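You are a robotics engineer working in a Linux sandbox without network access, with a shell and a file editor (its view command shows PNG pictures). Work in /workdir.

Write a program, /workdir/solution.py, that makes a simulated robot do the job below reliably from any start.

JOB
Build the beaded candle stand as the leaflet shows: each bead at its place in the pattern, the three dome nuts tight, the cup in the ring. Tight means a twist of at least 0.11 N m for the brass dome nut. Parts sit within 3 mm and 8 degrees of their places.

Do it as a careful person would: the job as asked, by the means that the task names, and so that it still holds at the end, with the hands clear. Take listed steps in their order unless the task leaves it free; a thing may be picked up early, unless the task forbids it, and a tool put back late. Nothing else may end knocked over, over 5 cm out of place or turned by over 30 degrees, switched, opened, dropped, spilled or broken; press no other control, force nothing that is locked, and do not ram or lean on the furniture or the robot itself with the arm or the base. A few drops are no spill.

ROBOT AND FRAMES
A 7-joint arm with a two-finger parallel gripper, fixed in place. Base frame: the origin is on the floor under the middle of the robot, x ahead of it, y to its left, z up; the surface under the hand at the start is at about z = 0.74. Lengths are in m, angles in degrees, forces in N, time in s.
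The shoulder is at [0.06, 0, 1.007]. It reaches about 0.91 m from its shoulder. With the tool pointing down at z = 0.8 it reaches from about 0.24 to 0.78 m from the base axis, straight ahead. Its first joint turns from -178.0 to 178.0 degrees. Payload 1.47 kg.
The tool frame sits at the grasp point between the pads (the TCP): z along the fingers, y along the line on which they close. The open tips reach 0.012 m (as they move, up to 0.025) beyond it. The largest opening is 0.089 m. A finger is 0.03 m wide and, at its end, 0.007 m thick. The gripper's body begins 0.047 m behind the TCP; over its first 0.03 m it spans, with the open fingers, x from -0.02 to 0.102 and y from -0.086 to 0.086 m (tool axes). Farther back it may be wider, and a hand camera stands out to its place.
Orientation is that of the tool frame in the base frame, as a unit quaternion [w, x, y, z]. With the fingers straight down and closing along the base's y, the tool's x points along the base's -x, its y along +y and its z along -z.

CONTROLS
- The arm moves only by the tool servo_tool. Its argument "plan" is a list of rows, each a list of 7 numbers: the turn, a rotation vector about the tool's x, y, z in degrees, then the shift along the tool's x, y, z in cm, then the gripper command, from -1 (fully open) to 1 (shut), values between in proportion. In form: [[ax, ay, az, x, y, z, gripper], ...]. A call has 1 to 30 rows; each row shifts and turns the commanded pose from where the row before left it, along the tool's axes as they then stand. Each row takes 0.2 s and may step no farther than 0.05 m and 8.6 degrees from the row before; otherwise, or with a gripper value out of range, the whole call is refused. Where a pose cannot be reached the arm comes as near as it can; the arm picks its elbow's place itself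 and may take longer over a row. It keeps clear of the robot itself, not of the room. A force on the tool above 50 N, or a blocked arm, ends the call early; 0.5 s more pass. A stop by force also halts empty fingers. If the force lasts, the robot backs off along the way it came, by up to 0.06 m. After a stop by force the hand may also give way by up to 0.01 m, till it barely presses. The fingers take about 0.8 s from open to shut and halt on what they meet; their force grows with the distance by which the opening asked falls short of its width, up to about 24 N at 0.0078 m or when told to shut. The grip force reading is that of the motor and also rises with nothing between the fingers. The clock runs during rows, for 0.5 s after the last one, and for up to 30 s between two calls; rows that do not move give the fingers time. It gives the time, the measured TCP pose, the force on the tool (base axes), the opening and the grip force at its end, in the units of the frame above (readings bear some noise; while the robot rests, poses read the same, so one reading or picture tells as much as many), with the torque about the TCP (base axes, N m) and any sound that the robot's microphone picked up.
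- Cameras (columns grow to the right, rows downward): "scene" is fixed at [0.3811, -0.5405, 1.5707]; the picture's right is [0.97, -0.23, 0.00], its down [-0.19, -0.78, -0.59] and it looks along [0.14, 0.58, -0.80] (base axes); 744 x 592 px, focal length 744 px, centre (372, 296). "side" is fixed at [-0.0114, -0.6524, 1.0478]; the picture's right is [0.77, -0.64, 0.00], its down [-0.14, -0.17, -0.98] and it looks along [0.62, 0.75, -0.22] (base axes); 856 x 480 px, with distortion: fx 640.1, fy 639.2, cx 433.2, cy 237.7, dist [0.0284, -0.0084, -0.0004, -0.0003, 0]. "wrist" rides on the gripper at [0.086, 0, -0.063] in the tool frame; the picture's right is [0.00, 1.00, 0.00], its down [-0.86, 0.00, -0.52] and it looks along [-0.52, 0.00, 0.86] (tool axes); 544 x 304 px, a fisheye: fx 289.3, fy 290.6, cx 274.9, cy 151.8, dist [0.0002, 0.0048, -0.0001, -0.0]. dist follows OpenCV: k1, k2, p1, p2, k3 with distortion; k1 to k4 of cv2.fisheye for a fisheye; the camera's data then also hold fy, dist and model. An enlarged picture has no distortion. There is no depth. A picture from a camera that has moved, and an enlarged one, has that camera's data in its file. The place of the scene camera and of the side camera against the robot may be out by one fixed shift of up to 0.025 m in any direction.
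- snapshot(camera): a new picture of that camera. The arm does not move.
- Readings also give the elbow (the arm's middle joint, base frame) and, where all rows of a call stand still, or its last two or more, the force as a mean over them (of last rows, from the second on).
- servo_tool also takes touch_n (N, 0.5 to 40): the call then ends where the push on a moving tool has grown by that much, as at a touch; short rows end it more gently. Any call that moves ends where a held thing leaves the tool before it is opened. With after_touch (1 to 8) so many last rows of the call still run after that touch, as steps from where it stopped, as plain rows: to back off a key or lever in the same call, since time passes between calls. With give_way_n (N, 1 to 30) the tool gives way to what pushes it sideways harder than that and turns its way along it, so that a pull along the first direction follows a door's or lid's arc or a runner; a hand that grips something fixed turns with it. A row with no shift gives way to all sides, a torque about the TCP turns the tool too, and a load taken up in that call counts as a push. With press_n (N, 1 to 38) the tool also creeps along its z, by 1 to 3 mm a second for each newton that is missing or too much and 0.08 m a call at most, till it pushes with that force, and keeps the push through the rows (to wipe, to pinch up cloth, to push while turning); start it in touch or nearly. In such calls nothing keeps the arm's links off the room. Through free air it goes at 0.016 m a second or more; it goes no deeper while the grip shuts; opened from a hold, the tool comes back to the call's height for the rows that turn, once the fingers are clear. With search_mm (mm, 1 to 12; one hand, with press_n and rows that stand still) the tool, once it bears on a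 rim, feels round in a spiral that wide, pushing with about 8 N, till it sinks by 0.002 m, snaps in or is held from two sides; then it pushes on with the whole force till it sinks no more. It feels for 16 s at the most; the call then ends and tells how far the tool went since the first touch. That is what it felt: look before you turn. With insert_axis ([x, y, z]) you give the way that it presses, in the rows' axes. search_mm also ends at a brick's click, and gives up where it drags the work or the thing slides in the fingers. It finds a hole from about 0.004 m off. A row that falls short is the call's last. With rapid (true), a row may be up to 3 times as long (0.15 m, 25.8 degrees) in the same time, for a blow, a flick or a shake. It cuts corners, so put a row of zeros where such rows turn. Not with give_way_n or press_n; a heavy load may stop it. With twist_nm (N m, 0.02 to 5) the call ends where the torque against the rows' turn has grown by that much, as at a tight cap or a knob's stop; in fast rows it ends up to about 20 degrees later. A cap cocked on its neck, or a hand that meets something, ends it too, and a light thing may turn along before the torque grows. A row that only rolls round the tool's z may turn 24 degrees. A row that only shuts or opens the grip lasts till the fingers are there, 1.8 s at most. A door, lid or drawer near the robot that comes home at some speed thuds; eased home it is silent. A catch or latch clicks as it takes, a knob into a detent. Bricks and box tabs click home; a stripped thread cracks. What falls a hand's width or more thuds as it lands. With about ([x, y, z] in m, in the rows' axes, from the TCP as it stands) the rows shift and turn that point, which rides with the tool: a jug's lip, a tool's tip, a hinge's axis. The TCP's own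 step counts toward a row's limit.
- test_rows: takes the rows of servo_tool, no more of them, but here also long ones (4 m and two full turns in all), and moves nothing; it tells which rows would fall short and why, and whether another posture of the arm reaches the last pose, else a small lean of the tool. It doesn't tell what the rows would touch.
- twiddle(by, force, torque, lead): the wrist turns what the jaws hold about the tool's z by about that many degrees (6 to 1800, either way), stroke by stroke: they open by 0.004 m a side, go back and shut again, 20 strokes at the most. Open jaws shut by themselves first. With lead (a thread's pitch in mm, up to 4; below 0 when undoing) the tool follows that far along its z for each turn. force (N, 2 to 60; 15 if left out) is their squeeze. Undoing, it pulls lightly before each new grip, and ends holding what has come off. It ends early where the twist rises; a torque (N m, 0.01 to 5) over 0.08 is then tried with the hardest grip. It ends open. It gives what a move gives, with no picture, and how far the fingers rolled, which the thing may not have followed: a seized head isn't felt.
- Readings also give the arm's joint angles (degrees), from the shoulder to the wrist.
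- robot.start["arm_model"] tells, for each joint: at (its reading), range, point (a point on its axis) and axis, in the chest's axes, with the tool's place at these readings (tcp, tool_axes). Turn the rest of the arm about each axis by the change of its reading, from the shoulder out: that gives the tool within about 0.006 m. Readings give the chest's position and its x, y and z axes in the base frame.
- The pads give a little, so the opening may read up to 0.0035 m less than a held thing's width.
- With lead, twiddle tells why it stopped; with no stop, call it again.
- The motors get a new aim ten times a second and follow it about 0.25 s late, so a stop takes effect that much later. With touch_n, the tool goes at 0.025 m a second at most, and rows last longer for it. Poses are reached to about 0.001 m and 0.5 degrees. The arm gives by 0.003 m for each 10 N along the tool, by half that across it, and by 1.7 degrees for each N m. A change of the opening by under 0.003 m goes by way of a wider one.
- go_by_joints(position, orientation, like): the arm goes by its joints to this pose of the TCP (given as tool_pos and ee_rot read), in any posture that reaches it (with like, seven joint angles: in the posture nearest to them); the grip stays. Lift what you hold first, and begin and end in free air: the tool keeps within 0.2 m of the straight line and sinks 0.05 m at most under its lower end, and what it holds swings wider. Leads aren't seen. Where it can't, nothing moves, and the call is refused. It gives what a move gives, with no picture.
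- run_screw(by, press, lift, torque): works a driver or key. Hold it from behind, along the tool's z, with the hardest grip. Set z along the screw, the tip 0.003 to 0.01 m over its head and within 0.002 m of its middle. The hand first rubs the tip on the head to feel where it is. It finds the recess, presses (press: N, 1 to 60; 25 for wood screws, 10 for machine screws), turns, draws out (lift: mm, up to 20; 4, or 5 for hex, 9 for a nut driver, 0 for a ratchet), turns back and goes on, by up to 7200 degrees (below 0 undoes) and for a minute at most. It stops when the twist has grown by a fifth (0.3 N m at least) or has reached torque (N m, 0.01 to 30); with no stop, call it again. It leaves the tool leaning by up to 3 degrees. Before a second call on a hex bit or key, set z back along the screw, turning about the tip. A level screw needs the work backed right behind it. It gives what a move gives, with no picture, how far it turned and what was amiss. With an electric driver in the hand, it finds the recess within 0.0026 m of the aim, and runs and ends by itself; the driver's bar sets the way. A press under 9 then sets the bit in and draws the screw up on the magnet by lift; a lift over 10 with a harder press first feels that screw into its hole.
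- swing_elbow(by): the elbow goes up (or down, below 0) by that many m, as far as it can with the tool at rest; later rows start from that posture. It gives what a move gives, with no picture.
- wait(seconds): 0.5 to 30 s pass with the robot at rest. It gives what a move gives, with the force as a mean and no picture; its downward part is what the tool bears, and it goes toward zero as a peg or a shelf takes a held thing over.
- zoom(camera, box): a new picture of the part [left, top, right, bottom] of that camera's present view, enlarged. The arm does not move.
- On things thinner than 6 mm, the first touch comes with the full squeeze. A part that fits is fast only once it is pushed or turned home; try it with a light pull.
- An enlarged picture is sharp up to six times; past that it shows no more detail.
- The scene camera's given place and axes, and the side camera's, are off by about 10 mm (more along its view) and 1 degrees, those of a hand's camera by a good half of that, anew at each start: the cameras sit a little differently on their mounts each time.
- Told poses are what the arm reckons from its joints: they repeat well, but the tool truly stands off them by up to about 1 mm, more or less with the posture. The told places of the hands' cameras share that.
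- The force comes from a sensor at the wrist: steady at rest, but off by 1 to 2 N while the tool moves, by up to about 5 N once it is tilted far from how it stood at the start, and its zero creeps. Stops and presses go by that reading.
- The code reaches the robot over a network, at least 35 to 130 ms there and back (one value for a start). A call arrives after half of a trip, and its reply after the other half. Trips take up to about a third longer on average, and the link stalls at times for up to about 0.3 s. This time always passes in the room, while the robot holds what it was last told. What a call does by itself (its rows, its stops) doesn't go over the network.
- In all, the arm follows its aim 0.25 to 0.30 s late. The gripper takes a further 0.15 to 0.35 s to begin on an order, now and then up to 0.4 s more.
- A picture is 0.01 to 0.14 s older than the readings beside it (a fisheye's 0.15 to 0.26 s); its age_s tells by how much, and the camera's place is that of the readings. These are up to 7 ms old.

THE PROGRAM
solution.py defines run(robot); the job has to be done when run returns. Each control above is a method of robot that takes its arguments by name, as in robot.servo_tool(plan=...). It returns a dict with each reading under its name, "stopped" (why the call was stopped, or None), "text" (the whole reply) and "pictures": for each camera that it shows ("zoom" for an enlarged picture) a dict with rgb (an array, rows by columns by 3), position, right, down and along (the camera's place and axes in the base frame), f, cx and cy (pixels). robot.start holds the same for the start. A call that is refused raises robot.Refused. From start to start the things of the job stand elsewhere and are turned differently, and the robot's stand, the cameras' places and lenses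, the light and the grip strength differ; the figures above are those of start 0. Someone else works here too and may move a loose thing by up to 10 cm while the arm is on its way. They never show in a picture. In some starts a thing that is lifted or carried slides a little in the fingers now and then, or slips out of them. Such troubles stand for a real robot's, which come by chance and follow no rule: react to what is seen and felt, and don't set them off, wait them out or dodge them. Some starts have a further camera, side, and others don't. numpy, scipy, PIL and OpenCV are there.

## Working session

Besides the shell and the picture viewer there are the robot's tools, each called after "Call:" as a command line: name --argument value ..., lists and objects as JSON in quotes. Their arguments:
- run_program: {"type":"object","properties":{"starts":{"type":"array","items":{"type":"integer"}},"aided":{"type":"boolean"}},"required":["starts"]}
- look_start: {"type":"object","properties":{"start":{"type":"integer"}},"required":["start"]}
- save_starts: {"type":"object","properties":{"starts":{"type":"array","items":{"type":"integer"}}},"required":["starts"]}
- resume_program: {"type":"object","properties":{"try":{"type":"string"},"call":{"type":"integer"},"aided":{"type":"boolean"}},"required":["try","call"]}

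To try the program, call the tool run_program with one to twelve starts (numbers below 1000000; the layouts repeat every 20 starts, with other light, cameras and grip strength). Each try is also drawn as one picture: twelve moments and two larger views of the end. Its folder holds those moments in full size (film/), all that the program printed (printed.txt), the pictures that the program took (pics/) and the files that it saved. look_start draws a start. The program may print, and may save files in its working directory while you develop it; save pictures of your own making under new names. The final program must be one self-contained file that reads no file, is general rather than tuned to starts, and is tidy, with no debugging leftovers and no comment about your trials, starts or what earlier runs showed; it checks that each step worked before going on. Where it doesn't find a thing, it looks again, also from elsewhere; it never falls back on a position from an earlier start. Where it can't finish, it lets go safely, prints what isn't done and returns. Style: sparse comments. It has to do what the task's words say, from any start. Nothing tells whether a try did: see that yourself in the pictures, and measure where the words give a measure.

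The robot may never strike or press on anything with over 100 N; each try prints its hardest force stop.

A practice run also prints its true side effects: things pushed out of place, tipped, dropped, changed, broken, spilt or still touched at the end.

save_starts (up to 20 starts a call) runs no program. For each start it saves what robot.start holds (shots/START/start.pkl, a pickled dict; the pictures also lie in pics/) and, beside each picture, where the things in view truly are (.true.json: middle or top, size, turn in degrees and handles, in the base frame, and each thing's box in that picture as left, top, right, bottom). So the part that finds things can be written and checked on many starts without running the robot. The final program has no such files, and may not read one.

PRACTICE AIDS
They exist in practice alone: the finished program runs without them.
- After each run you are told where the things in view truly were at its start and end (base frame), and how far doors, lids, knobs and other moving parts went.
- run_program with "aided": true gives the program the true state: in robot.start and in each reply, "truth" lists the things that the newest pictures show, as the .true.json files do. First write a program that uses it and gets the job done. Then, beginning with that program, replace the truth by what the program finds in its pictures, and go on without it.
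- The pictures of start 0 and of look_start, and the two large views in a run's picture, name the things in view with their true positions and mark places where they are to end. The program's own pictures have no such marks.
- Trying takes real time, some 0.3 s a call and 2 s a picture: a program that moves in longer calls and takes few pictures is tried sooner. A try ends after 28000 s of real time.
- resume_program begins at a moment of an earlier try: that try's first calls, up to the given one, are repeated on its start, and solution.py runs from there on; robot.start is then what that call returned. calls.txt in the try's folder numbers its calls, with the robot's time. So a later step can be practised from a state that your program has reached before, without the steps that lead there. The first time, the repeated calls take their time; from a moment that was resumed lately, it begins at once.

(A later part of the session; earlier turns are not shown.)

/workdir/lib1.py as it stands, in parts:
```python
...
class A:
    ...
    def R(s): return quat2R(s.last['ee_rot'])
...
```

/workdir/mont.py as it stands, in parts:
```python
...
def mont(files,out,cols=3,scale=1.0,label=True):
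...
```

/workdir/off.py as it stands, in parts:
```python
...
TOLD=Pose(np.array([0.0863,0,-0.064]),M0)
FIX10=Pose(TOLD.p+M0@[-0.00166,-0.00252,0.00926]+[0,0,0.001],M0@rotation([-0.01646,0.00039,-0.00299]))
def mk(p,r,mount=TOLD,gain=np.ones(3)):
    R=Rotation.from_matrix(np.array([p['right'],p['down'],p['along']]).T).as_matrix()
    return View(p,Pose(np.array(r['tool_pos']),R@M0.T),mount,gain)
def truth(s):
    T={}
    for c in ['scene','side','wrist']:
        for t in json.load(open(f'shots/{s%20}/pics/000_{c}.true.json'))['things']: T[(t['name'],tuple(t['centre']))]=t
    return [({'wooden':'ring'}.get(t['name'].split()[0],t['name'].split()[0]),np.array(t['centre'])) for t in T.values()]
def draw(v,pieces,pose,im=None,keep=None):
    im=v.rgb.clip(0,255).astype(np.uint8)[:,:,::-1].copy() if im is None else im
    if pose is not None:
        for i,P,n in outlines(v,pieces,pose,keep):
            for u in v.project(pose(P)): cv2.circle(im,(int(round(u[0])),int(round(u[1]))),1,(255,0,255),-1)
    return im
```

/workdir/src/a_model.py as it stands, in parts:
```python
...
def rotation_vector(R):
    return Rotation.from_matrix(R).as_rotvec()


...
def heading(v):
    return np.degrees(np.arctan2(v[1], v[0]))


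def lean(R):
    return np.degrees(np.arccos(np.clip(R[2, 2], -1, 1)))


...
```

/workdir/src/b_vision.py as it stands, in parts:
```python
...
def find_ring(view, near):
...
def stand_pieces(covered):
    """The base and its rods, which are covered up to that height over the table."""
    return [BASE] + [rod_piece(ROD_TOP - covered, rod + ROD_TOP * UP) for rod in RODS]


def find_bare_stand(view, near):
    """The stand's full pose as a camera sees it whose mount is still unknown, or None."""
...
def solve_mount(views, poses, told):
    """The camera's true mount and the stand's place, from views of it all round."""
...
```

```bash
cd /workdir; ls; cat src/a_model.py
```

```text
lib0.py
lib1.py
mont.py
off.py
pics
runs
shots
solution.py
src
start0
t1.py
t2.py
t3.py
t4.py
t5.py
t6.py
t7.py
t8.py
t9.py
tmp
vis0.py
"""Builds the beaded candle stand: beads layer by layer, ring, dome nuts, cup."""
from collections import namedtuple

import cv2
import numpy as np
from scipy.optimize import least_squares
from scipy.spatial.transform import Rotation

# The leaflet's steps 2 to 6, for the front right, front left and back rod.
PATTERN = (
    ("brown", "brown", "brown"),
    ("blue", "yellow", "red"),
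    ("yellow", "red", "blue"),
    ("red", "blue", "yellow"),
    ("white", "white", "white"),
)
ROD_ANGLES = (-120, 120, 0)

MM = 0.001
UP = np.array([0.0, 0.0, 1.0])
TABLE_Z = 0.74
FELT_Z = TABLE_Z + 8 * MM
RIM_Z = TABLE_Z + 12 * MM
BASE_RADIUS, BASE_HEIGHT = 75 * MM, 20 * MM
ROD_CIRCLE, ROD_TOP = 52 * MM, 123 * MM
RING_BORE = 24 * MM
CUP_FOOT = 8 * MM


class Failure(Exception):
    """A step that could not be done."""


class Pose(namedtuple("Pose", "p R")):
    def __call__(self, points):
        return np.asarray(points) @ self.R.T + self.p

    def __matmul__(self, other):
        return Pose(self(other.p), self.R @ other.R)

    def inverse(self):
        return Pose(-self.p @ self.R, self.R.T)

    def shifted(self, by):
        return Pose(self.p + by, self.R)


def turn(axis, degrees):
    return Rotation.from_euler(axis, degrees, degrees=True).as_matrix()


def rotation(vector):
    return cv2.Rodrigues(np.array(vector, float))[0]


def rotation_vector(R):
    return Rotation.from_matrix(R).as_rotvec()


def unit(v):
    return v / np.linalg.norm(v, axis=-1, keepdims=True)


def flat(v):
    return np.linalg.norm(np.asarray(v)[..., :2], axis=-1)


def at_height(p, z):
    return np.array([p[0], p[1], z])


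def heading(v):
    return np.degrees(np.arctan2(v[1], v[0]))


def lean(R):
    return np.degrees(np.arccos(np.clip(R[2, 2], -1, 1)))


def wrap(angle, period=360):
    return (angle + period / 2) % period - period / 2


def circle(radius, z=0.0, n=48):
    a = np.arange(n) * 2 * np.pi / n
    return np.c_[radius * np.cos(a), radius * np.sin(a), np.full(n, z)]


def lathe(profile_mm, n=48):
    return np.concatenate([circle(r * MM, z * MM, n) for r, z in profile_mm])


RODS = np.array([turn("z", a) @ [ROD_CIRCLE, 0, 0] for a in ROD_ANGLES])

# A convex piece whose outline shows as an edge. face is +-1 for a circle on a top or bottom face.
Piece = namedtuple("Piece", "points colour face", defaults=(0,))
# depth: how far below the part's middle the finger tips go.
Kind = namedtuple("Kind", "radius half depth colour pieces")


def bead_kind(colour, profile, n=48):
    body = lathe(profile + [(r, -z) for r, z in profile], n)
    pieces = [Piece(body, colour)]
    for face in (1, -1):
        pieces.append(Piece(lathe([(2.95, 8.1 * face)]), "hole", face))
        if colour == "white":
            pieces.append(Piece(lathe([(profile[-1][0], 9 * face)], n), "edge", face))
    return Kind(11.5 * MM, 9 * MM, 6.8 * MM, colour, pieces)


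BALL = [(np.sqrt(11.5 ** 2 - z ** 2), z) for z in np.linspace(0, 9, 9)]
DOME = [(8 * np.cos(a), 10 - 9 + 8 * np.sin(a)) for a in np.linspace(0, 1.55, 9)]
KINDS = {
    "red": bead_kind("red", BALL),
    "blue": bead_kind("blue", BALL),
    "yellow": bead_kind("gold", BALL),
    "green": bead_kind("green", BALL),
    "brown": bead_kind("brown", [(11.5, 5.7), (8.55, 9)]),
    "white": bead_kind("white", [(11.7, 4.0), (7.05, 9)], 12),
    "nut": Kind(10.5 * MM, 9 * MM, 6.8 * MM, "gold",
                [Piece(lathe([(10.0, -9), (10.4, -8.3), (10.4, 0)] + DOME), "gold")]),
    "cup": Kind(26.3 * MM, 17 * MM, -1 * MM, "gold",
                [Piece(lathe([(22.5, -17), (26.3, -9), (26.3, 17)], 72), "gold")]),
    "ring": Kind(66 * MM, 4 * MM, 10 * MM, "brown",
                 [Piece(lathe([(65.5, -4), (66, -3.5), (66, 3.5), (65.5, 4)], 120), "brown"),
                  Piece(circle(RING_BORE, 4 * MM), "edge", 1)]
                 + [Piece(rod + circle(3.33 * MM, 4 * MM), "hole", 1) for rod in RODS]),
}
BEADS = ("red", "blue", "yellow", "green", "brown", "white")
BASE = Piece(lathe([(75, 0), (75, BASE_HEIGHT / MM - 1), (74, BASE_HEIGHT / MM)], 120), "grey")


def rod_piece(length, at=np.zeros(3)):
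    """The free end of a rod, with its tip at the given place."""
    return Piece(at + lathe([(2.48, -length / MM), (2.48, -1.4), (1.5, 0)], 24), "gold")


def lowest_point(kind, R):
    """How far a part so turned reaches below its middle."""
    return -(KINDS[kind].pieces[0].points @ R[2]).min()
```

```bash
cd /workdir; cat src/b_vision.py; cat off.py; cat lib1.py; cat t9.py
```

```text
# ---------------------------------------------------------------- pictures

TABLE_COLOUR = np.array([180.0, 170.0, 135.0])


def ramp(x, zero, one):
    return np.clip((x - zero) / (one - zero), 0, 1)


def chroma(rgb):
    log = np.log(rgb + 6)
    return log[..., 0] - log[..., 1], log[..., 2] - log[..., 1]


def likeness(rgb, colour):
    """From 0 to 1, how well white-balanced pixels match a colour."""
    a, b = chroma(rgb)
    if colour == "red":
        return ramp(a + 1.2 * np.minimum(b, 0), 0.1, 0.5)
    if colour == "blue":
        return ramp(b, 0.05, 0.35)
    if colour == "green":
        return ramp(np.maximum(a, b), -0.08, -0.25)
    if colour == "gold":
        return ramp(b, -0.42, -0.72)
    if colour == "brown":
        return (ramp(a, 0.09, 0.16) * ramp(a + 0.65 * b, -0.04, 0.0)
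                * ramp(a + 1.2 * b, 0.18, 0.08))
    if colour == "grey":
        return ramp(b - a, -0.2, -0.13) * ramp(b - a, 0.2, 0.1)
    return ramp(np.hypot(a - 0.03, b + 0.14), 0.2, 0.12)


def contrast(inside, outside, colour):
    """From 0 to 1, how much two colours look like the sides of such a piece's edge."""
    if colour == "hole":
        return ramp(np.log((outside.max(-1) + 6) / (inside.max(-1) + 6)), 0.05, 0.45)
    if colour in ("edge", "white"):
        return ramp(np.abs(np.log((outside + 15) / (inside + 15))).max(-1), 0.02, 0.12)
    return ramp(likeness(inside, colour) - likeness(outside, colour), 0.0, 0.7)


class View:
    """A picture of the hand camera, without distortion."""

    def __init__(self, picture, hand, mount, gain):
        self.raw = cv2.GaussianBlur(picture["rgb"].astype(np.float32), (0, 0), 0.9)
        self.f = picture["f"]
        self.centre = np.array([picture["cx"], picture["cy"]]) - 0.5
        self.size = np.array(self.raw.shape[1::-1])
        self.hand = hand
        self.adjust(mount, gain)

    def adjust(self, mount, gain):
        self.camera = self.hand @ mount
        self.rgb = self.raw * np.float32(gain)

    def project(self, points):
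        c = (np.asarray(points) - self.camera.p) @ self.camera.R
        return self.centre + self.f * c[..., :2] / np.maximum(c[..., 2:], 1e-3)

    def scale(self, point):
        return self.f / ((point - self.camera.p) @ self.camera.R[:, 2])

    def contains(self, uv, margin=2):
        return ((uv > margin) & (uv < self.size - 1 - margin)).all(-1)

    def above_fingers(self, points):
        d = (points - self.camera.p) @ self.hand.R
        tip = self.hand.inverse()(self.camera.p) - [19 * MM, 0, 26 * MM]
        return d[..., 0] / d[..., 2] > tip[0] / tip[2]

    def along_ray(self, point, z):
        d = point - self.camera.p
        return self.camera.p + d * (z - self.camera.p[2]) / d[2]

    def sample(self, uv, image=None):
        uv = np.asarray(uv, np.float32)
        grid = uv.reshape(len(uv), -1, 2)
        image = self.rgb if image is None else image
        out = cv2.remap(image, grid, None, cv2.INTER_LINEAR, borderMode=cv2.BORDER_REPLICATE)
        return out.reshape(uv.shape[:-1] + (3,))


# ---------------------------------------------------------------- fitting shapes to edges

Fit = namedtuple("Fit", "pose support score")


def outlines(view, pieces, pose, keep=None):
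    """For each visible piece: its index, points on its outline and the outward normals."""
    for index, piece in enumerate(pieces):
        world = pose(piece.points)
        if piece.face and piece.face * pose.R[:, 2] @ unit(view.camera.p - world[0]) < 0.25:
            continue
        uv = view.project(world)
        hull = cv2.convexHull(uv.astype(np.float32), returnPoints=False)[:, 0]
        hull = np.r_[hull, hull[0]]
        sides = np.diff(uv[hull], axis=0)
        run = np.r_[0, np.cumsum(np.linalg.norm(sides, axis=1))]
        count = 36 if piece.colour == "hole" else 100
        s = (np.arange(count) + 0.5) / count * run[-1]
        k = np.searchsorted(run, s) - 1
        w = ((s - run[k]) / (run[k + 1] - run[k]))[:, None]
        points = piece.points[hull[k]] * (1 - w) + piece.points[hull[k + 1]] * w
        normals = unit(sides[k][:, ::-1] * [1, -1])
        seen = view.contains(view.project(pose(points)), 5)
        if keep is not None:
            seen &= keep(pose(points))
        if seen.any():
            yield index, points[seen], normals[seen]


def find_edges(view, uv, normals, colour, reach):
    """The likeliest edge within reach pixels along each normal, and its weight."""
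    side = 3
    t = np.arange(-np.ceil(reach) - side, np.ceil(reach) + side + 1)
    rgb = view.sample(uv[:, None] + t[:, None] * normals[:, None])
    weight = contrast(rgb[:, :-2 * side], rgb[:, 2 * side:], colour)
    slope = np.linalg.norm(rgb[:, side + 1:1 - side] - rgb[:, side - 1:-side - 1], axis=2)
    t = t[side:-side]
    rank = np.sqrt(slope) * (weight + 0.02) * np.exp(-0.5 * (t / reach) ** 2)
    rows, k = np.arange(len(uv)), np.clip(rank.argmax(1), 1, len(t) - 2)
    a, b, c = slope[rows, k - 1], slope[rows, k], slope[rows, k + 1]
    offset = t[k] + np.clip(0.5 * (a - c) / np.minimum(a - 2 * b + c, -1e-6), -1, 1)
    return uv + offset[:, None] * normals, weight[rows, k]


def slide_to_match(view, pieces, pose, reach, keep=None):
    """Shifts the shape across the line of sight, by up to reach, to where it matches best."""
    scale = view.scale(pose.p)
    step = max(2.0, reach * scale / 16)
    image = cv2.GaussianBlur(view.rgb, (0, 0), step / 2)
    ticks = np.arange(-16, 17) * step
    ticks = ticks[np.abs(ticks) <= reach * scale + 1]
    shifts = np.stack(np.meshgrid(ticks, ticks), -1).reshape(-1, 2)
    total = -0.05 * (flat(shifts) / (reach * scale)) ** 2
    for index, points, normals in outlines(view, pieces, pose, keep):
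        uv = view.project(pose(points))[::2] + shifts[:, None]
        across = 1.5 * step * normals[::2]
        colour = pieces[index].colour
        match = contrast(view.sample(uv - across, image), view.sample(uv + across, image), colour)
        total = total + match.mean(1)
    return pose.shifted(view.camera.R[:, :2] @ shifts[total.argmax()] / scale)


def fit_shape(view, pieces, pose, spread, reach, axes=np.eye(3), keep=None, slack=1.5):
    """Refines a pose. spread: how far it may be off, in mm along and degrees about the axes."""
    sigma = np.r_[np.array(spread[:3]) * MM, np.radians(spread[3:])]

    def posed(x):
        x = x * sigma
        return Pose(pose.p + axes @ x[:3], rotation(axes @ x[3:]) @ pose.R)

    x = np.zeros(6)
    for span in np.geomspace(max(4.0, reach * view.scale(pose.p)), 2 * slack, 5):
        found = []
        for index, points, normals in outlines(view, pieces, posed(x), keep):
            uv = view.project(posed(x)(points))
            edges = find_edges(view, uv, normals, pieces[index].colour, span)
            found.append((np.full(len(uv), index), points, normals, *edges))
        if not found:
            return Fit(pose, np.zeros(len(pieces)), 0.0)
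        owner, points, normals, edges, weight = map(np.concatenate, zip(*found))

        def misfit(x):
            return ((view.project(posed(x)(points)) - edges) * normals).sum(1)

        r = misfit(x)
        J = np.stack([(misfit(x + d) - r) / 0.01 for d in 0.01 * np.eye(6)], 1)
        for _ in range(4):
            w = weight / (1 + (r / (0.3 * span)) ** 2)
            x = x - np.linalg.solve(J.T * w @ J + np.eye(6), J.T @ (w * r) + x)
            r = misfit(x)
    good = ramp(weight, 0.1, 0.5) * np.exp(-0.5 * (r / slack) ** 2)
    support = [good[owner == i].mean() if (owner == i).any() else 0.0 for i in range(len(pieces))]
    return Fit(posed(x), np.array(support), (good - 0.4).sum() / 100)


def gold_kind(rgb):
    """Yellow paint is purer than brass."""
    a, b = chroma(rgb)
    deep = b <= np.percentile(b, 35)
    return "yellow" if np.median(a[deep] / -b[deep]) < 0.21 else "nut"


def looks_like(view, kind, pose):
    k = KINDS[kind]
    disc = np.concatenate([circle(k.radius * share) for share in (0.55, 0.65, 0.75)])
    uv = view.project(pose.p + disc @ (pose.R if kind == "ring" else view.camera.R).T)
    uv = uv[view.contains(uv)]
    if len(uv) < 50:
        return False
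    rgb = view.sample(uv)
    if likeness(rgb, k.colour).mean() < (0.8 if kind == "white" else 0.4):
        return False
    return kind not in ("yellow", "nut") or gold_kind(rgb) == kind


def fit_part(view, kind, pose, spread, reach, axes=np.eye(3), keep=None):
    """Finds a part near a pose and fits it."""
    pieces = KINDS[kind].pieces
    while reach > 3 * MM:
        pose = slide_to_match(view, pieces, pose, reach, keep)
        reach /= 3
    spins = (0, 10, 20) if kind == "white" else (0,)
    slack = max(1.5, 0.3 * MM * view.scale(pose.p)) if kind == "nut" else 1.5
    fits = [fit_shape(view, pieces, Pose(pose.p, pose.R @ turn("z", spin)), spread,
                      0.15 * KINDS[kind].radius, axes, keep, slack) for spin in spins]
    return max(fits, key=lambda fit: fit.score)


def convincing(view, kind, fit):
    return fit.support[0] > 0.45 and looks_like(view, kind, fit.pose)


def find_part(view, kind, near, reach=15 * MM):
    """The pose of a loose bead, nut or cup, upright or not, or None."""
    best = fit_part(view, kind, Pose(near, np.eye(3)), (10, 10, 10, 0.3, 0.3, 20), reach)
    sure = best.support[0] > 0.8 if kind not in BEADS else best.support[1] > 0.6
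    if kind != "cup" and not (sure and convincing(view, kind, best)):
        pieces = KINDS[kind].pieces
        middle = slide_to_match(view, pieces[:1], Pose(near, np.eye(3)), reach).p
        fits = [fit_part(view, kind, Pose(middle, turn("z", a) @ turn("y", tilt)),
                         (10, 10, 10, 15, 15, 15), 4 * MM)
                for tilt in ((50, 85) if kind in BEADS else (90, 135))
                for a in range(0, 360, 24)]
        fallen = max(fits, key=lambda fit: fit.score)
        if fallen.score > best.score + 0.08:
            best = fallen
    if not convincing(view, kind, best):
        return None
    if kind in BEADS and best.pose.R[2, 2] < 0:
        return Pose(best.pose.p, best.pose.R @ turn("x", 180))
    return best.pose


def find_ring(view, near):
    pieces = KINDS["ring"].pieces
    pose = slide_to_match(view, pieces[:1], Pose(near, np.eye(3)), 25 * MM)
    pose = fit_shape(view, pieces[:2], pose, (10, 10, 10, 0.5, 0.5, 0.01), 5 * MM).pose
    brightness = view.sample(view.project(pose(circle(ROD_CIRCLE, 4 * MM, 360)))).sum(1)
    folded = np.tile(np.log(brightness + 10).reshape(3, 120).sum(0), 3)
    angle = np.convolve(folded, np.ones(5), "same")[120:240].argmin()
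    pose = Pose(pose.p, pose.R @ turn("z", wrap(angle, 120)))
    fit = fit_shape(view, pieces, pose, (5, 5, 5, 2, 2, 3), 2 * MM)
    return fit.pose if fit.support[0] > 0.4 and np.median(fit.support[2:]) > 0.5 else None


def stand_pieces(covered):
    """The base and its rods, which are covered up to that height over the table."""
    return [BASE] + [rod_piece(ROD_TOP - covered, rod + ROD_TOP * UP) for rod in RODS]


def find_bare_stand(view, near):
    """The stand's full pose as a camera sees it whose mount is still unknown, or None."""
    pose = slide_to_match(view, [BASE], Pose(near, np.eye(3)), 35 * MM)
    pose = fit_shape(view, [BASE], pose, (15, 15, 15, 0.05, 0.05, 0.01), 8 * MM).pose
    gold = cv2.GaussianBlur(likeness(view.rgb, "gold"), (0, 0), 5)
    gold = np.dstack([gold] * 3)
    rods = RODS[:, None] + np.linspace(BASE_HEIGHT, ROD_TOP, 20)[:, None] * UP
    turned = [Pose(pose.p, pose.R @ turn("z", a)) for a in range(-60, 60, 2)]
    pose = max(turned, key=lambda q: np.sqrt(view.sample(view.project(q(rods)), gold)).sum())
    for reach in (10 * MM, 4 * MM):
        fit = fit_shape(view, stand_pieces(BASE_HEIGHT), pose, (10, 10, 10, 2, 2, 4), reach)
        pose = fit.pose
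    return pose if fit.support.min() > 0.45 else None


def solve_mount(views, poses, told):
    """The camera's true mount and the stand's place, from views of it all round."""
    marks = np.r_[RODS + BASE_HEIGHT * UP, RODS + ROD_TOP * UP]
    seen = [view.camera.inverse()(pose(marks)) for view, pose in zip(views, poses)]

    def unpack(x):
        return (Pose(told.p + x[:3], told.R @ rotation(x[3:6])),
                Pose(at_height(x[6:8], TABLE_Z), rotation(x[8] * UP)))

    def misfit(x):
        mount, stand = unpack(x)
        errors = [(view.hand @ mount)(c) - stand(marks) for view, c in zip(views, seen)]
        return np.r_[np.ravel(errors), 0.02 * x[:3], 0.02 * x[3:6]] / MM

    guess = np.r_[np.zeros(6), poses[0].p[:2], np.radians(heading(poses[0].R[:, 0]))]
    result = least_squares(misfit, guess, x_scale=MM)
    return *unpack(result.x), np.sqrt(np.mean(result.fun ** 2)) * MM


# ---------------------------------------------------------------- maps from above

Thing = namedtuple("Thing", "kind p")


def disc(diameter):
    return cv2.getStructuringElement(cv2.MORPH_ELLIPSE, (diameter, diameter))


def spots(score, inner, outer, threshold):
    """Middles of the patches that fill a disc of the inner diameter but not the outer one."""
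    band = disc(outer + 10).astype(np.float32) - np.pad(disc(outer), 5)
    core = np.pad(disc(inner), (outer + 10 - inner) // 2).astype(np.float32)
    response = cv2.filter2D(score, -1, core / core.sum() - band / band.sum())
    response = cv2.GaussianBlur(response, (0, 0), 2.5)
    peaks = (response > threshold) & (response == cv2.dilate(response, np.ones((inner, inner))))
    return np.argwhere(peaks)


class Map:
    """A view laid flat at the height of the parts, a pixel to the millimetre."""
    CORNER = np.array([0.18, -0.70, RIM_Z])
    GRID = CORNER + np.moveaxis(np.mgrid[:720, :1400, :1][..., 0], 0, -1) * MM

    def __init__(self, view):
        self.view = view
        uv = view.project(self.GRID)
        self.valid = view.contains(uv) & view.above_fingers(self.GRID)
        self.rgb = view.sample(uv)

    def covers(self, p, radius):
        rim = at_height(p, RIM_Z) + circle(radius, n=8)
        return (self.view.contains(self.view.project(rim)) & self.view.above_fingers(rim)).all()

    def things(self):
        if not self.valid.any():
            return []
        left, top, width, height = cv2.boundingRect(self.valid.astype(np.uint8))
        window = np.s_[top:top + height, left:left + width]
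        rgb, valid, grid = self.rgb[window], self.valid[window], self.GRID[window]
        found = []

        def filled(score, size):
            return cv2.morphologyEx((score * valid).astype(np.float32), cv2.MORPH_CLOSE, disc(size))

        def add(kind, cells, radius):
            for i, j in cells:
                name = kind or gold_kind(rgb[max(i - 8, 0):i + 9, max(j - 8, 0):j + 9])
                taken = any(flat(t.p - grid[i, j]) < (36 if t.kind == "cup" else 15) * MM
                            for t in found if t.kind not in ("base", "ring"))
                if self.covers(grid[i, j], radius) and not taken:
                    found.append(Thing(name, grid[i, j]))

        gold, brown = likeness(rgb, "gold"), likeness(rgb, "brown")
        add("base", spots(filled(likeness(rgb, "grey"), 15), 141, 171, 0.7), 0.05)
        add("ring", spots(filled(brown, 15), 125, 145, 0.6), 0.05)
        add("cup", spots(filled(gold, 31), 47, 71, 0.7), 0.025)
        add(None, spots(filled(gold, 15), 17, 31, 0.55), 0.012)
        for colour in ("red", "blue", "green", "brown"):
            add(colour, spots(filled(likeness(rgb, colour), 15), 17, 31, 0.55), 0.012)
        blue = cv2.morphologyEx(np.log(rgb[..., 2] + 6), cv2.MORPH_CLOSE, disc(11))
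        bright = ramp(cv2.morphologyEx(blue, cv2.MORPH_TOPHAT, disc(29)), 0.08, 0.28)
        add("white", spots(bright * filled(likeness(rgb, "white"), 3), 15, 29, 0.55), 0.014)
        return found


def find_trays(maps):
    """The felt floors of the trays, each as (pose, half sizes)."""
    felt = sum(likeness(m.rgb, "grey") * m.valid for m in maps)
    felt = felt / np.maximum(sum(m.valid.astype(int) for m in maps), 1)
    mask = cv2.morphologyEx((felt > 0.5).astype(np.uint8), cv2.MORPH_OPEN, disc(3))
    trays = []
    for contour in cv2.findContours(mask, cv2.RETR_EXTERNAL, cv2.CHAIN_APPROX_NONE)[0]:
        cells = np.ascontiguousarray(contour[:, 0, ::-1])
        middle, size, angle = cv2.minAreaRect(cells)
        if min(size) < 120 or cv2.contourArea(cv2.convexHull(cells)) < 0.88 * size[0] * size[1]:
            continue
        R = turn("z", wrap(angle, 90))
        local = (cells - middle) @ R[:2, :2]
        low, high = (np.array([np.median(c[np.abs(c - end(c)) < 6]) for c in local.T])
                     for end in (np.min, np.max))
        centre = Map.CORNER + np.r_[middle + R[:2, :2] @ (low + high) / 2, 0] * MM
        trays.append((Pose(centre, R), ((high - low) / 2 + 1) * MM))
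    return trays
import pickle,json,time,glob,mont
for f in sorted(glob.glob('/workdir/src/[a-e]_*.py')): exec(compile(open(f).read(),f,'exec'))
np.set_printoptions(suppress=True,linewidth=170,legacy='1.25')
M0=Rotation.from_matrix(np.array([[0,1,0],[-0.855,0,-0.5186],[-0.5186,0,0.855]]).T).as_matrix()
TOLD=Pose(np.array([0.0863,0,-0.064]),M0)
FIX10=Pose(TOLD.p+M0@[-0.00166,-0.00252,0.00926]+[0,0,0.001],M0@rotation([-0.01646,0.00039,-0.00299]))
def mk(p,r,mount=TOLD,gain=np.ones(3)):
    R=Rotation.from_matrix(np.array([p['right'],p['down'],p['along']]).T).as_matrix()
    return View(p,Pose(np.array(r['tool_pos']),R@M0.T),mount,gain)
def truth(s):
    T={}
    for c in ['scene','side','wrist']:
        for t in json.load(open(f'shots/{s%20}/pics/000_{c}.true.json'))['things']: T[(t['name'],tuple(t['centre']))]=t
    return [({'wooden':'ring'}.get(t['name'].split()[0],t['name'].split()[0]),np.array(t['centre'])) for t in T.values()]
def draw(v,pieces,pose,im=None,keep=None):
    im=v.rgb.clip(0,255).astype(np.uint8)[:,:,::-1].copy() if im is None else im
    if pose is not None:
        for i,P,n in outlines(v,pieces,pose,keep):
            for u in v.project(pose(P)): cv2.circle(im,(int(round(u[0])),int(round(u[1]))),1,(255,0,255),-1)
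    return im
import numpy as np, cv2, pickle, time
from scipy.spatial.transform import Rotation as Rot
def quat2R(q): return Rot.from_quat([q[1],q[2],q[3],q[0]]).as_matrix()
def Rz(a): return Rot.from_euler('z',a,degrees=True).as_matrix()
def Ry(a): return Rot.from_euler('y',a,degrees=True).as_matrix()
FLIP=np.diag([1.,-1,-1])
def ori(phi,tilt=0): return Rz(phi)@Ry(tilt)@FLIP
CAMP=np.array([0.086,0,-0.063])
class A:
    def __init__(s,robot):
        s.r=robot; s.last=robot.start; s.g=-1; s.log=[]
        s.sync()
    def sync(s):
        s.cp=s.p; s.cR=s.R
        b=np.degrees(np.arctan2(s.p[1],s.p[0]-0.06)); ph=np.degrees(np.arctan2(s.R[1,0],s.R[0,0]))
        s.phi=ph+360*round((b-s.last['joint angles'][6]-ph)/360); s.tilt=-np.degrees(np.arcsin(s.R[2,0]))
    @property
    def p(s): return np.array(s.last['tool_pos'])
    @property
    def R(s): return quat2R(s.last['ee_rot'])
    def go(s,p,phi=None,tilt=None,g=None,step=0.045,hold=0,**kw):
        if g is not None: s.g=g
        phi=s.phi if phi is None else phi; tilt=s.tilt if tilt is None else tilt
        p=np.array(p,float)
        n=int(max(1,np.ceil(np.linalg.norm(p-s.cp)/step),np.ceil(np.hypot(phi-s.phi,tilt-s.tilt)/8)))
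        rows=[];p0,R0=s.cp,s.cR
        for i in range(1,n+1):
            t=i/n; p1=s.cp+(p-s.cp)*t; R1=ori(s.phi+(phi-s.phi)*t,s.tilt+(tilt-s.tilt)*t)
            rv=Rot.from_matrix(R0.T@R1).as_rotvec(degrees=True).round(2); d=(R0.T@(p1-p0)*100).round(2); rows.append([*map(float,rv),*map(float,d),float(s.g)])
            p0,R0=p0+R0@d/100,R0@Rot.from_rotvec(rv,degrees=True).as_matrix()
        rows+=[[0,0,0,0,0,0,float(s.g)]]*hold
        for i in range(0,len(rows),30):
            s.last=s.r.servo_tool(plan=rows[i:i+30],**kw)
            if s.last['stopped']: break
        s.cp,s.cR,s.phi,s.tilt=p0,R0,phi,tilt
        print('go',p.round(4),round(phi,1),round(tilt,1),'err',((s.p-p)*1e3).round(1),Rot.from_matrix(s.R@R0.T).as_rotvec(degrees=True).round(2),'F',s.last['ft_force'],'gap',s.last['finger_gap'],s.last['joint angles'],s.last['stopped'] or '')
        if s.last['stopped']: s.sync()
        return s.last
    def view(s,target,phi,dist,tilt=0,off=31.3,hold=1):
        R=ori(phi,tilt); o=np.radians(off)
        s.go(np.array(target)-R@(CAMP+dist*np.array([-np.sin(o),0,np.cos(o)])),phi,tilt,hold=hold)
    def zoom(s,target,radius,tag=''):
        d=s.R.T@(np.array(target)-s.p)-CAMP
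        c=np.array([[0,1,0],[-0.855,0,-0.5186],[-0.5186,0,0.855]])@d
        th=np.arctan2(np.hypot(c[0],c[1]),c[2]); uv=np.array([274.9,151.8])+290*th*c[:2]/max(1e-9,np.hypot(c[0],c[1]))
        h=min(152,290*radius/np.linalg.norm(d))
        uv=np.clip(uv,[h,h],[544-h,304-h])
        r=s.r.zoom(camera='wrist',box=[int(uv[0]-h),int(uv[1]-h),int(uv[0]+h),int(uv[1]+h)])
        s.log.append((tag,r['pictures']['zoom'],{k:v for k,v in s.last.items() if k not in('pictures','text')})); return r['pictures']['zoom']
    def snap(s,tag='',cam='wrist'):
        r=s.r.snapshot(camera=cam); s.log.append((tag,r['pictures'][cam],{k:v for k,v in s.last.items() if k not in('pictures','text')})); return r['pictures'][cam]
    def ext(s,target,radius,cam='side',tag=''):
        c=s.ext_cams[cam] if hasattr(s,'ext_cams') else s.r.start['pictures'][cam]; d=np.array(target)-c['position']; z=d@c['along']
        u=c['cx']+c['f']*(d@c['right'])/z; v=c['cy']+c['f']*(d@c['down'])/z; h=c['f']*radius/z
        r=s.r.zoom(camera=cam,box=[int(max(0,u-h)),int(max(0,v-h)),int(u+h),int(v+h)])
        s.log.append((tag,r['pictures']['zoom'],{}))
    def save(s): pickle.dump(s.log,open('log.pkl','wb'))
from off import *
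for s in [0,4,5,6,7,8,9,10,13,14,17,19]:
    L=pickle.load(open(f'runs/007_start{s}/log.pkl','rb')); t0=time.time()
    V=[mk(l[1],l[2],FIX10 if s==10 else TOLD) for l in L[:4]]
    Ms=[Map(v) for v in V]
    ref=np.median(np.concatenate([m.rgb[m.valid&(Map.GRID[...,0]<0.48)] for m in Ms]),0); g=TABLE_COLOUR/ref; g/=g[1]
    for v in V: v.adjust(FIX10 if s==10 else TOLD,g)
    Ms=[Map(v) for v in V]; T=truth(s); out=[];miss=[];oth=[]
    for m in Ms:
        th=m.things()
        for k,c in T:
            if m.covers(c,0.03 if k!='ring' else 0.07) and not any(t.kind==k and flat(t.p-c)<0.02 for t in th): miss.append((k,c))
        for t in th:
            if t.kind in('nut','cup','base','green'): oth.append(t.kind[0])
            elif not any(t.kind==k and flat(t.p-c)<0.02 for k,c in T): out.append((t.kind,t.p[:2].round(2).tolist()))
    print(s,g.round(2),'miss',miss,'false',out,''.join(sorted(oth)),[(p.p[:2].round(3).tolist(),round(heading(p.R[:,0]),1),(h*2000).round().tolist()) for p,h in find_trays(Ms)],round(time.time()-t0,1))
```

View /workdir/start0/pics/000_scene.png

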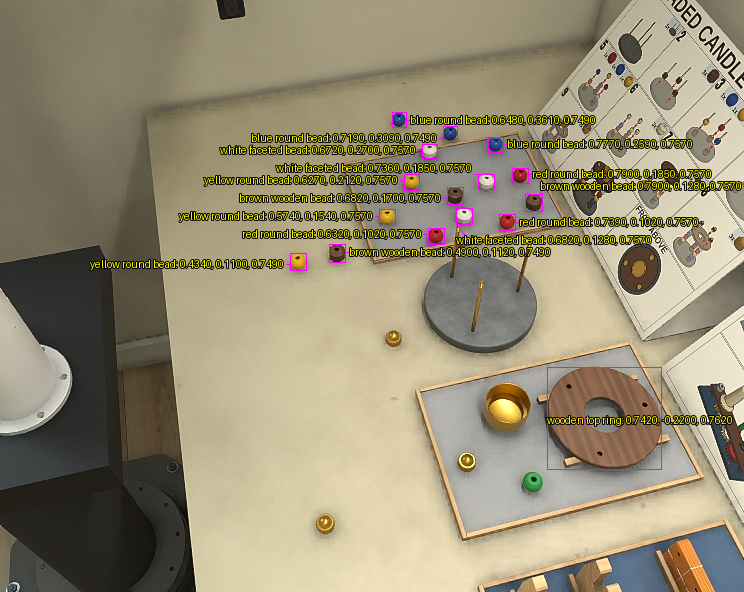

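```bash
cd /workdir; ls runs; python3 -c "
import pickle,glob
for r in ['003','005','006']:
    for d in glob.glob(f'runs/{r}_*'):
        L=pickle.load(open(d+'/log.pkl','rb'))
        print(d,[(i,l[0]) for i,l in enumerate(L)])
from off import *
print(truth(10))
"
```

```text
002_start3
003_start10
004_start10
005_start10
006_start10
007_start0
007_start10
007_start13
007_start14
007_start17
007_start19
007_start4
007_start5
007_start6
007_start7
007_start8
007_start9
runs/003_start10 [(0, 'ring'), (1, 'ring'), (2, 'ring'), (3, 'ring'), (4, 'ring'), (5, 'ring'), (6, 'ring'), (7, 'ring'), (8, 'ring'), (9, 'base'), (10, 'base'), (11, 'base'), (12, 'base'), (13, 'base'), (14, 'base'), (15, 'fing'), (16, 'fingside'), (17, 'fing'), (18, 'fingside'), (19, 'fing'), (20, 'fingside'), (21, 'fing'), (22, 'fingside')]
runs/005_start10 [(0, 'brown'), (1, 'brown'), (2, 'brown'), (3, 'yellow'), (4, 'yellow'), (5, 'yellow'), (6, 'blue'), (7, 'blue'), (8, 'white'), (9, 'white'), (10, 'white'), (11, 'tip'), (12, 'tip'), (13, 'tip'), (14, 'tip'), (15, 'tip'), (16, 'over'), (17, 'over')]
runs/006_start10 [(0, 'nut'), (1, 'nut'), (2, 'nut'), (3, 'nut'), (4, 'nutside'), (5, 'cup'), (6, 'cup'), (7, 'cup'), (8, 'cup'), (9, 'cupside'), (10, 'grip'), (11, 'grip'), (12, 'pick'), (13, 'held'), (14, 'hover'), (15, 'hoverside'), (16, 'in'), (17, 'deep'), (18, 'after')]
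[('brown', array([0.756, 0.128, 0.757])), ('brown', array([0.4  , 0.149, 0.749])), ('brown', array([0.632, 0.185, 0.757])), ('red', array([0.578, 0.102, 0.757])), ('yellow', array([0.511, 0.325, 0.749])), ('blue', array([0.543, 0.306, 0.751])), ('blue', array([0.686, 0.242, 0.757])), ('red', array([0.74 , 0.185, 0.757])), ('yellow', array([0.524, 0.128, 0.757])), ('yellow', array([0.601, 0.226, 0.757])), ('blue', array([0.776, 0.338, 0.749])), ('red', array([0.678, 0.109, 0.757])), ('white', array([0.632, 0.128, 0.757])), ('white', array([0.686, 0.185, 0.757])), ('white', array([0.714, 0.323, 0.749])), ('ring', array([ 0.692, -0.22 ,  0.762]))]
```

```bash
cd /workdir; cat > t10.py <<'E'
from off import *
L=pickle.load(open('runs/007_start10/log.pkl','rb'))
V=[mk(l[1],l[2],FIX10) for l in L[:4]]; Ms=[Map(v) for v in V]
ref=np.median(np.concatenate([m.rgb[m.valid&(Map.GRID[...,0]<0.48)] for m in Ms]),0); g=TABLE_COLOUR/ref; g/=g[1]
print(g)
ims=[]
L3=pickle.load(open('runs/003_start10/log.pkl','rb'))
views=[];poses=[]
for l in L3:
    if l[0]=='base':
        v=mk(l[1],l[2],TOLD,g); t0=time.time()
        p=find_bare_stand(v,np.array([0.61,-0.025,0.74]))
        print('base',v.hand.p,round(heading(v.hand.R[:,0])),p and (p.p.round(4),round(lean(p.R),2),round(heading(p.R[:,0]),1)),round(time.time()-t0,2))
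        ims.append(draw(v,stand_pieces(BASE_HEIGHT),p))
        if p: views.append(v);poses.append(p)
m,s,e=solve_mount(views,poses,TOLD)
print(m.p,FIX10.p,np.degrees(rotation_vector(FIX10.R.T@m.R)),s.p,heading(s.R[:,0]),e)
for l in L3:
    if l[0]=='ring':
        v=mk(l[1],l[2],m,g); t0=time.time()
        p=find_ring(v,np.array([0.70,-0.21,0.762]))
        print('ring',v.hand.p,round(heading(v.hand.R[:,0])),p and (p.p.round(4),round(lean(p.R),2),round(heading(p.R[:,0]),1)),round(time.time()-t0,2))
        if len(ims)<9: ims.append(draw(v,KINDS['ring'].pieces,p))
mont.mont(ims,'tmp/a.png',3,0.7)
E
python3 t10.py
```

```text
[1.00385114 1.         0.96626644]
base [ 0.5718 -0.0502  0.9228] -150 (array([ 0.5987, -0.0222,  0.7456]), 0.9, 0.4) 0.03
base [ 0.5966 -0.0645  0.9255] -89 (array([ 0.6025, -0.0273,  0.7458]), 1.04, 0.1) 0.03
base [ 0.6238 -0.0369  0.9341] 0 None 0.03
base [ 0.5951 -0.008   0.932 ] 90 None 0.03
base [ 0.5718 -0.0222  0.9256] 150 (array([ 0.6003, -0.0161,  0.7463]), 0.68, 0.3) 0.03
base [0.5332 0.0056 0.8977] 144 (array([ 0.598 , -0.0152,  0.743 ]), 0.92, 0.4) 0.03
[ 0.08374773  0.00026895 -0.05572588] [ 0.08365233 -0.00166    -0.05377569] [ 0.06740717 -0.53897888  0.62033499] [ 0.60583311 -0.01994671  0.74      ] -0.4149603297781289 0.00025644768680157837
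ring [ 0.6779 -0.2087  0.8739] 140 (array([ 0.6909, -0.2199,  0.7627]), 0.14, -0.1) 0.02
ring [ 0.6925 -0.2021  0.8751] 90 (array([ 0.6913, -0.2196,  0.7641]), 0.35, -0.3) 0.02
ring [ 0.7167 -0.2055  0.8926] 30 (array([ 0.6913, -0.2193,  0.764 ]), 0.18, -0.3) 0.02
ring [ 0.7165 -0.2347  0.892 ] -30 (array([ 0.691 , -0.22  ,  0.7639]), 0.2, -0.3) 0.02
ring [ 0.6922 -0.2378  0.8751] -90 (array([ 0.691 , -0.2197,  0.7634]), 0.22, -0.3) 0.02
ring [ 0.677  -0.2287  0.8749] -150 (array([ 0.6915, -0.2194,  0.7634]), 0.02, -0.4) 0.02
ring [ 0.6988 -0.2162  0.8737] -150 (array([ 0.6919, -0.2192,  0.7632]), 0.28, -0.4) 0.02
ring [ 0.6354 -0.2524  0.8528] -150 (array([ 0.6912, -0.2205,  0.7634]), 0.31, -0.3) 0.02
ring [ 0.5982 -0.2745  0.9403] -150 (array([ 0.6916, -0.2206,  0.7636]), 0.21, -0.4) 0.02
```

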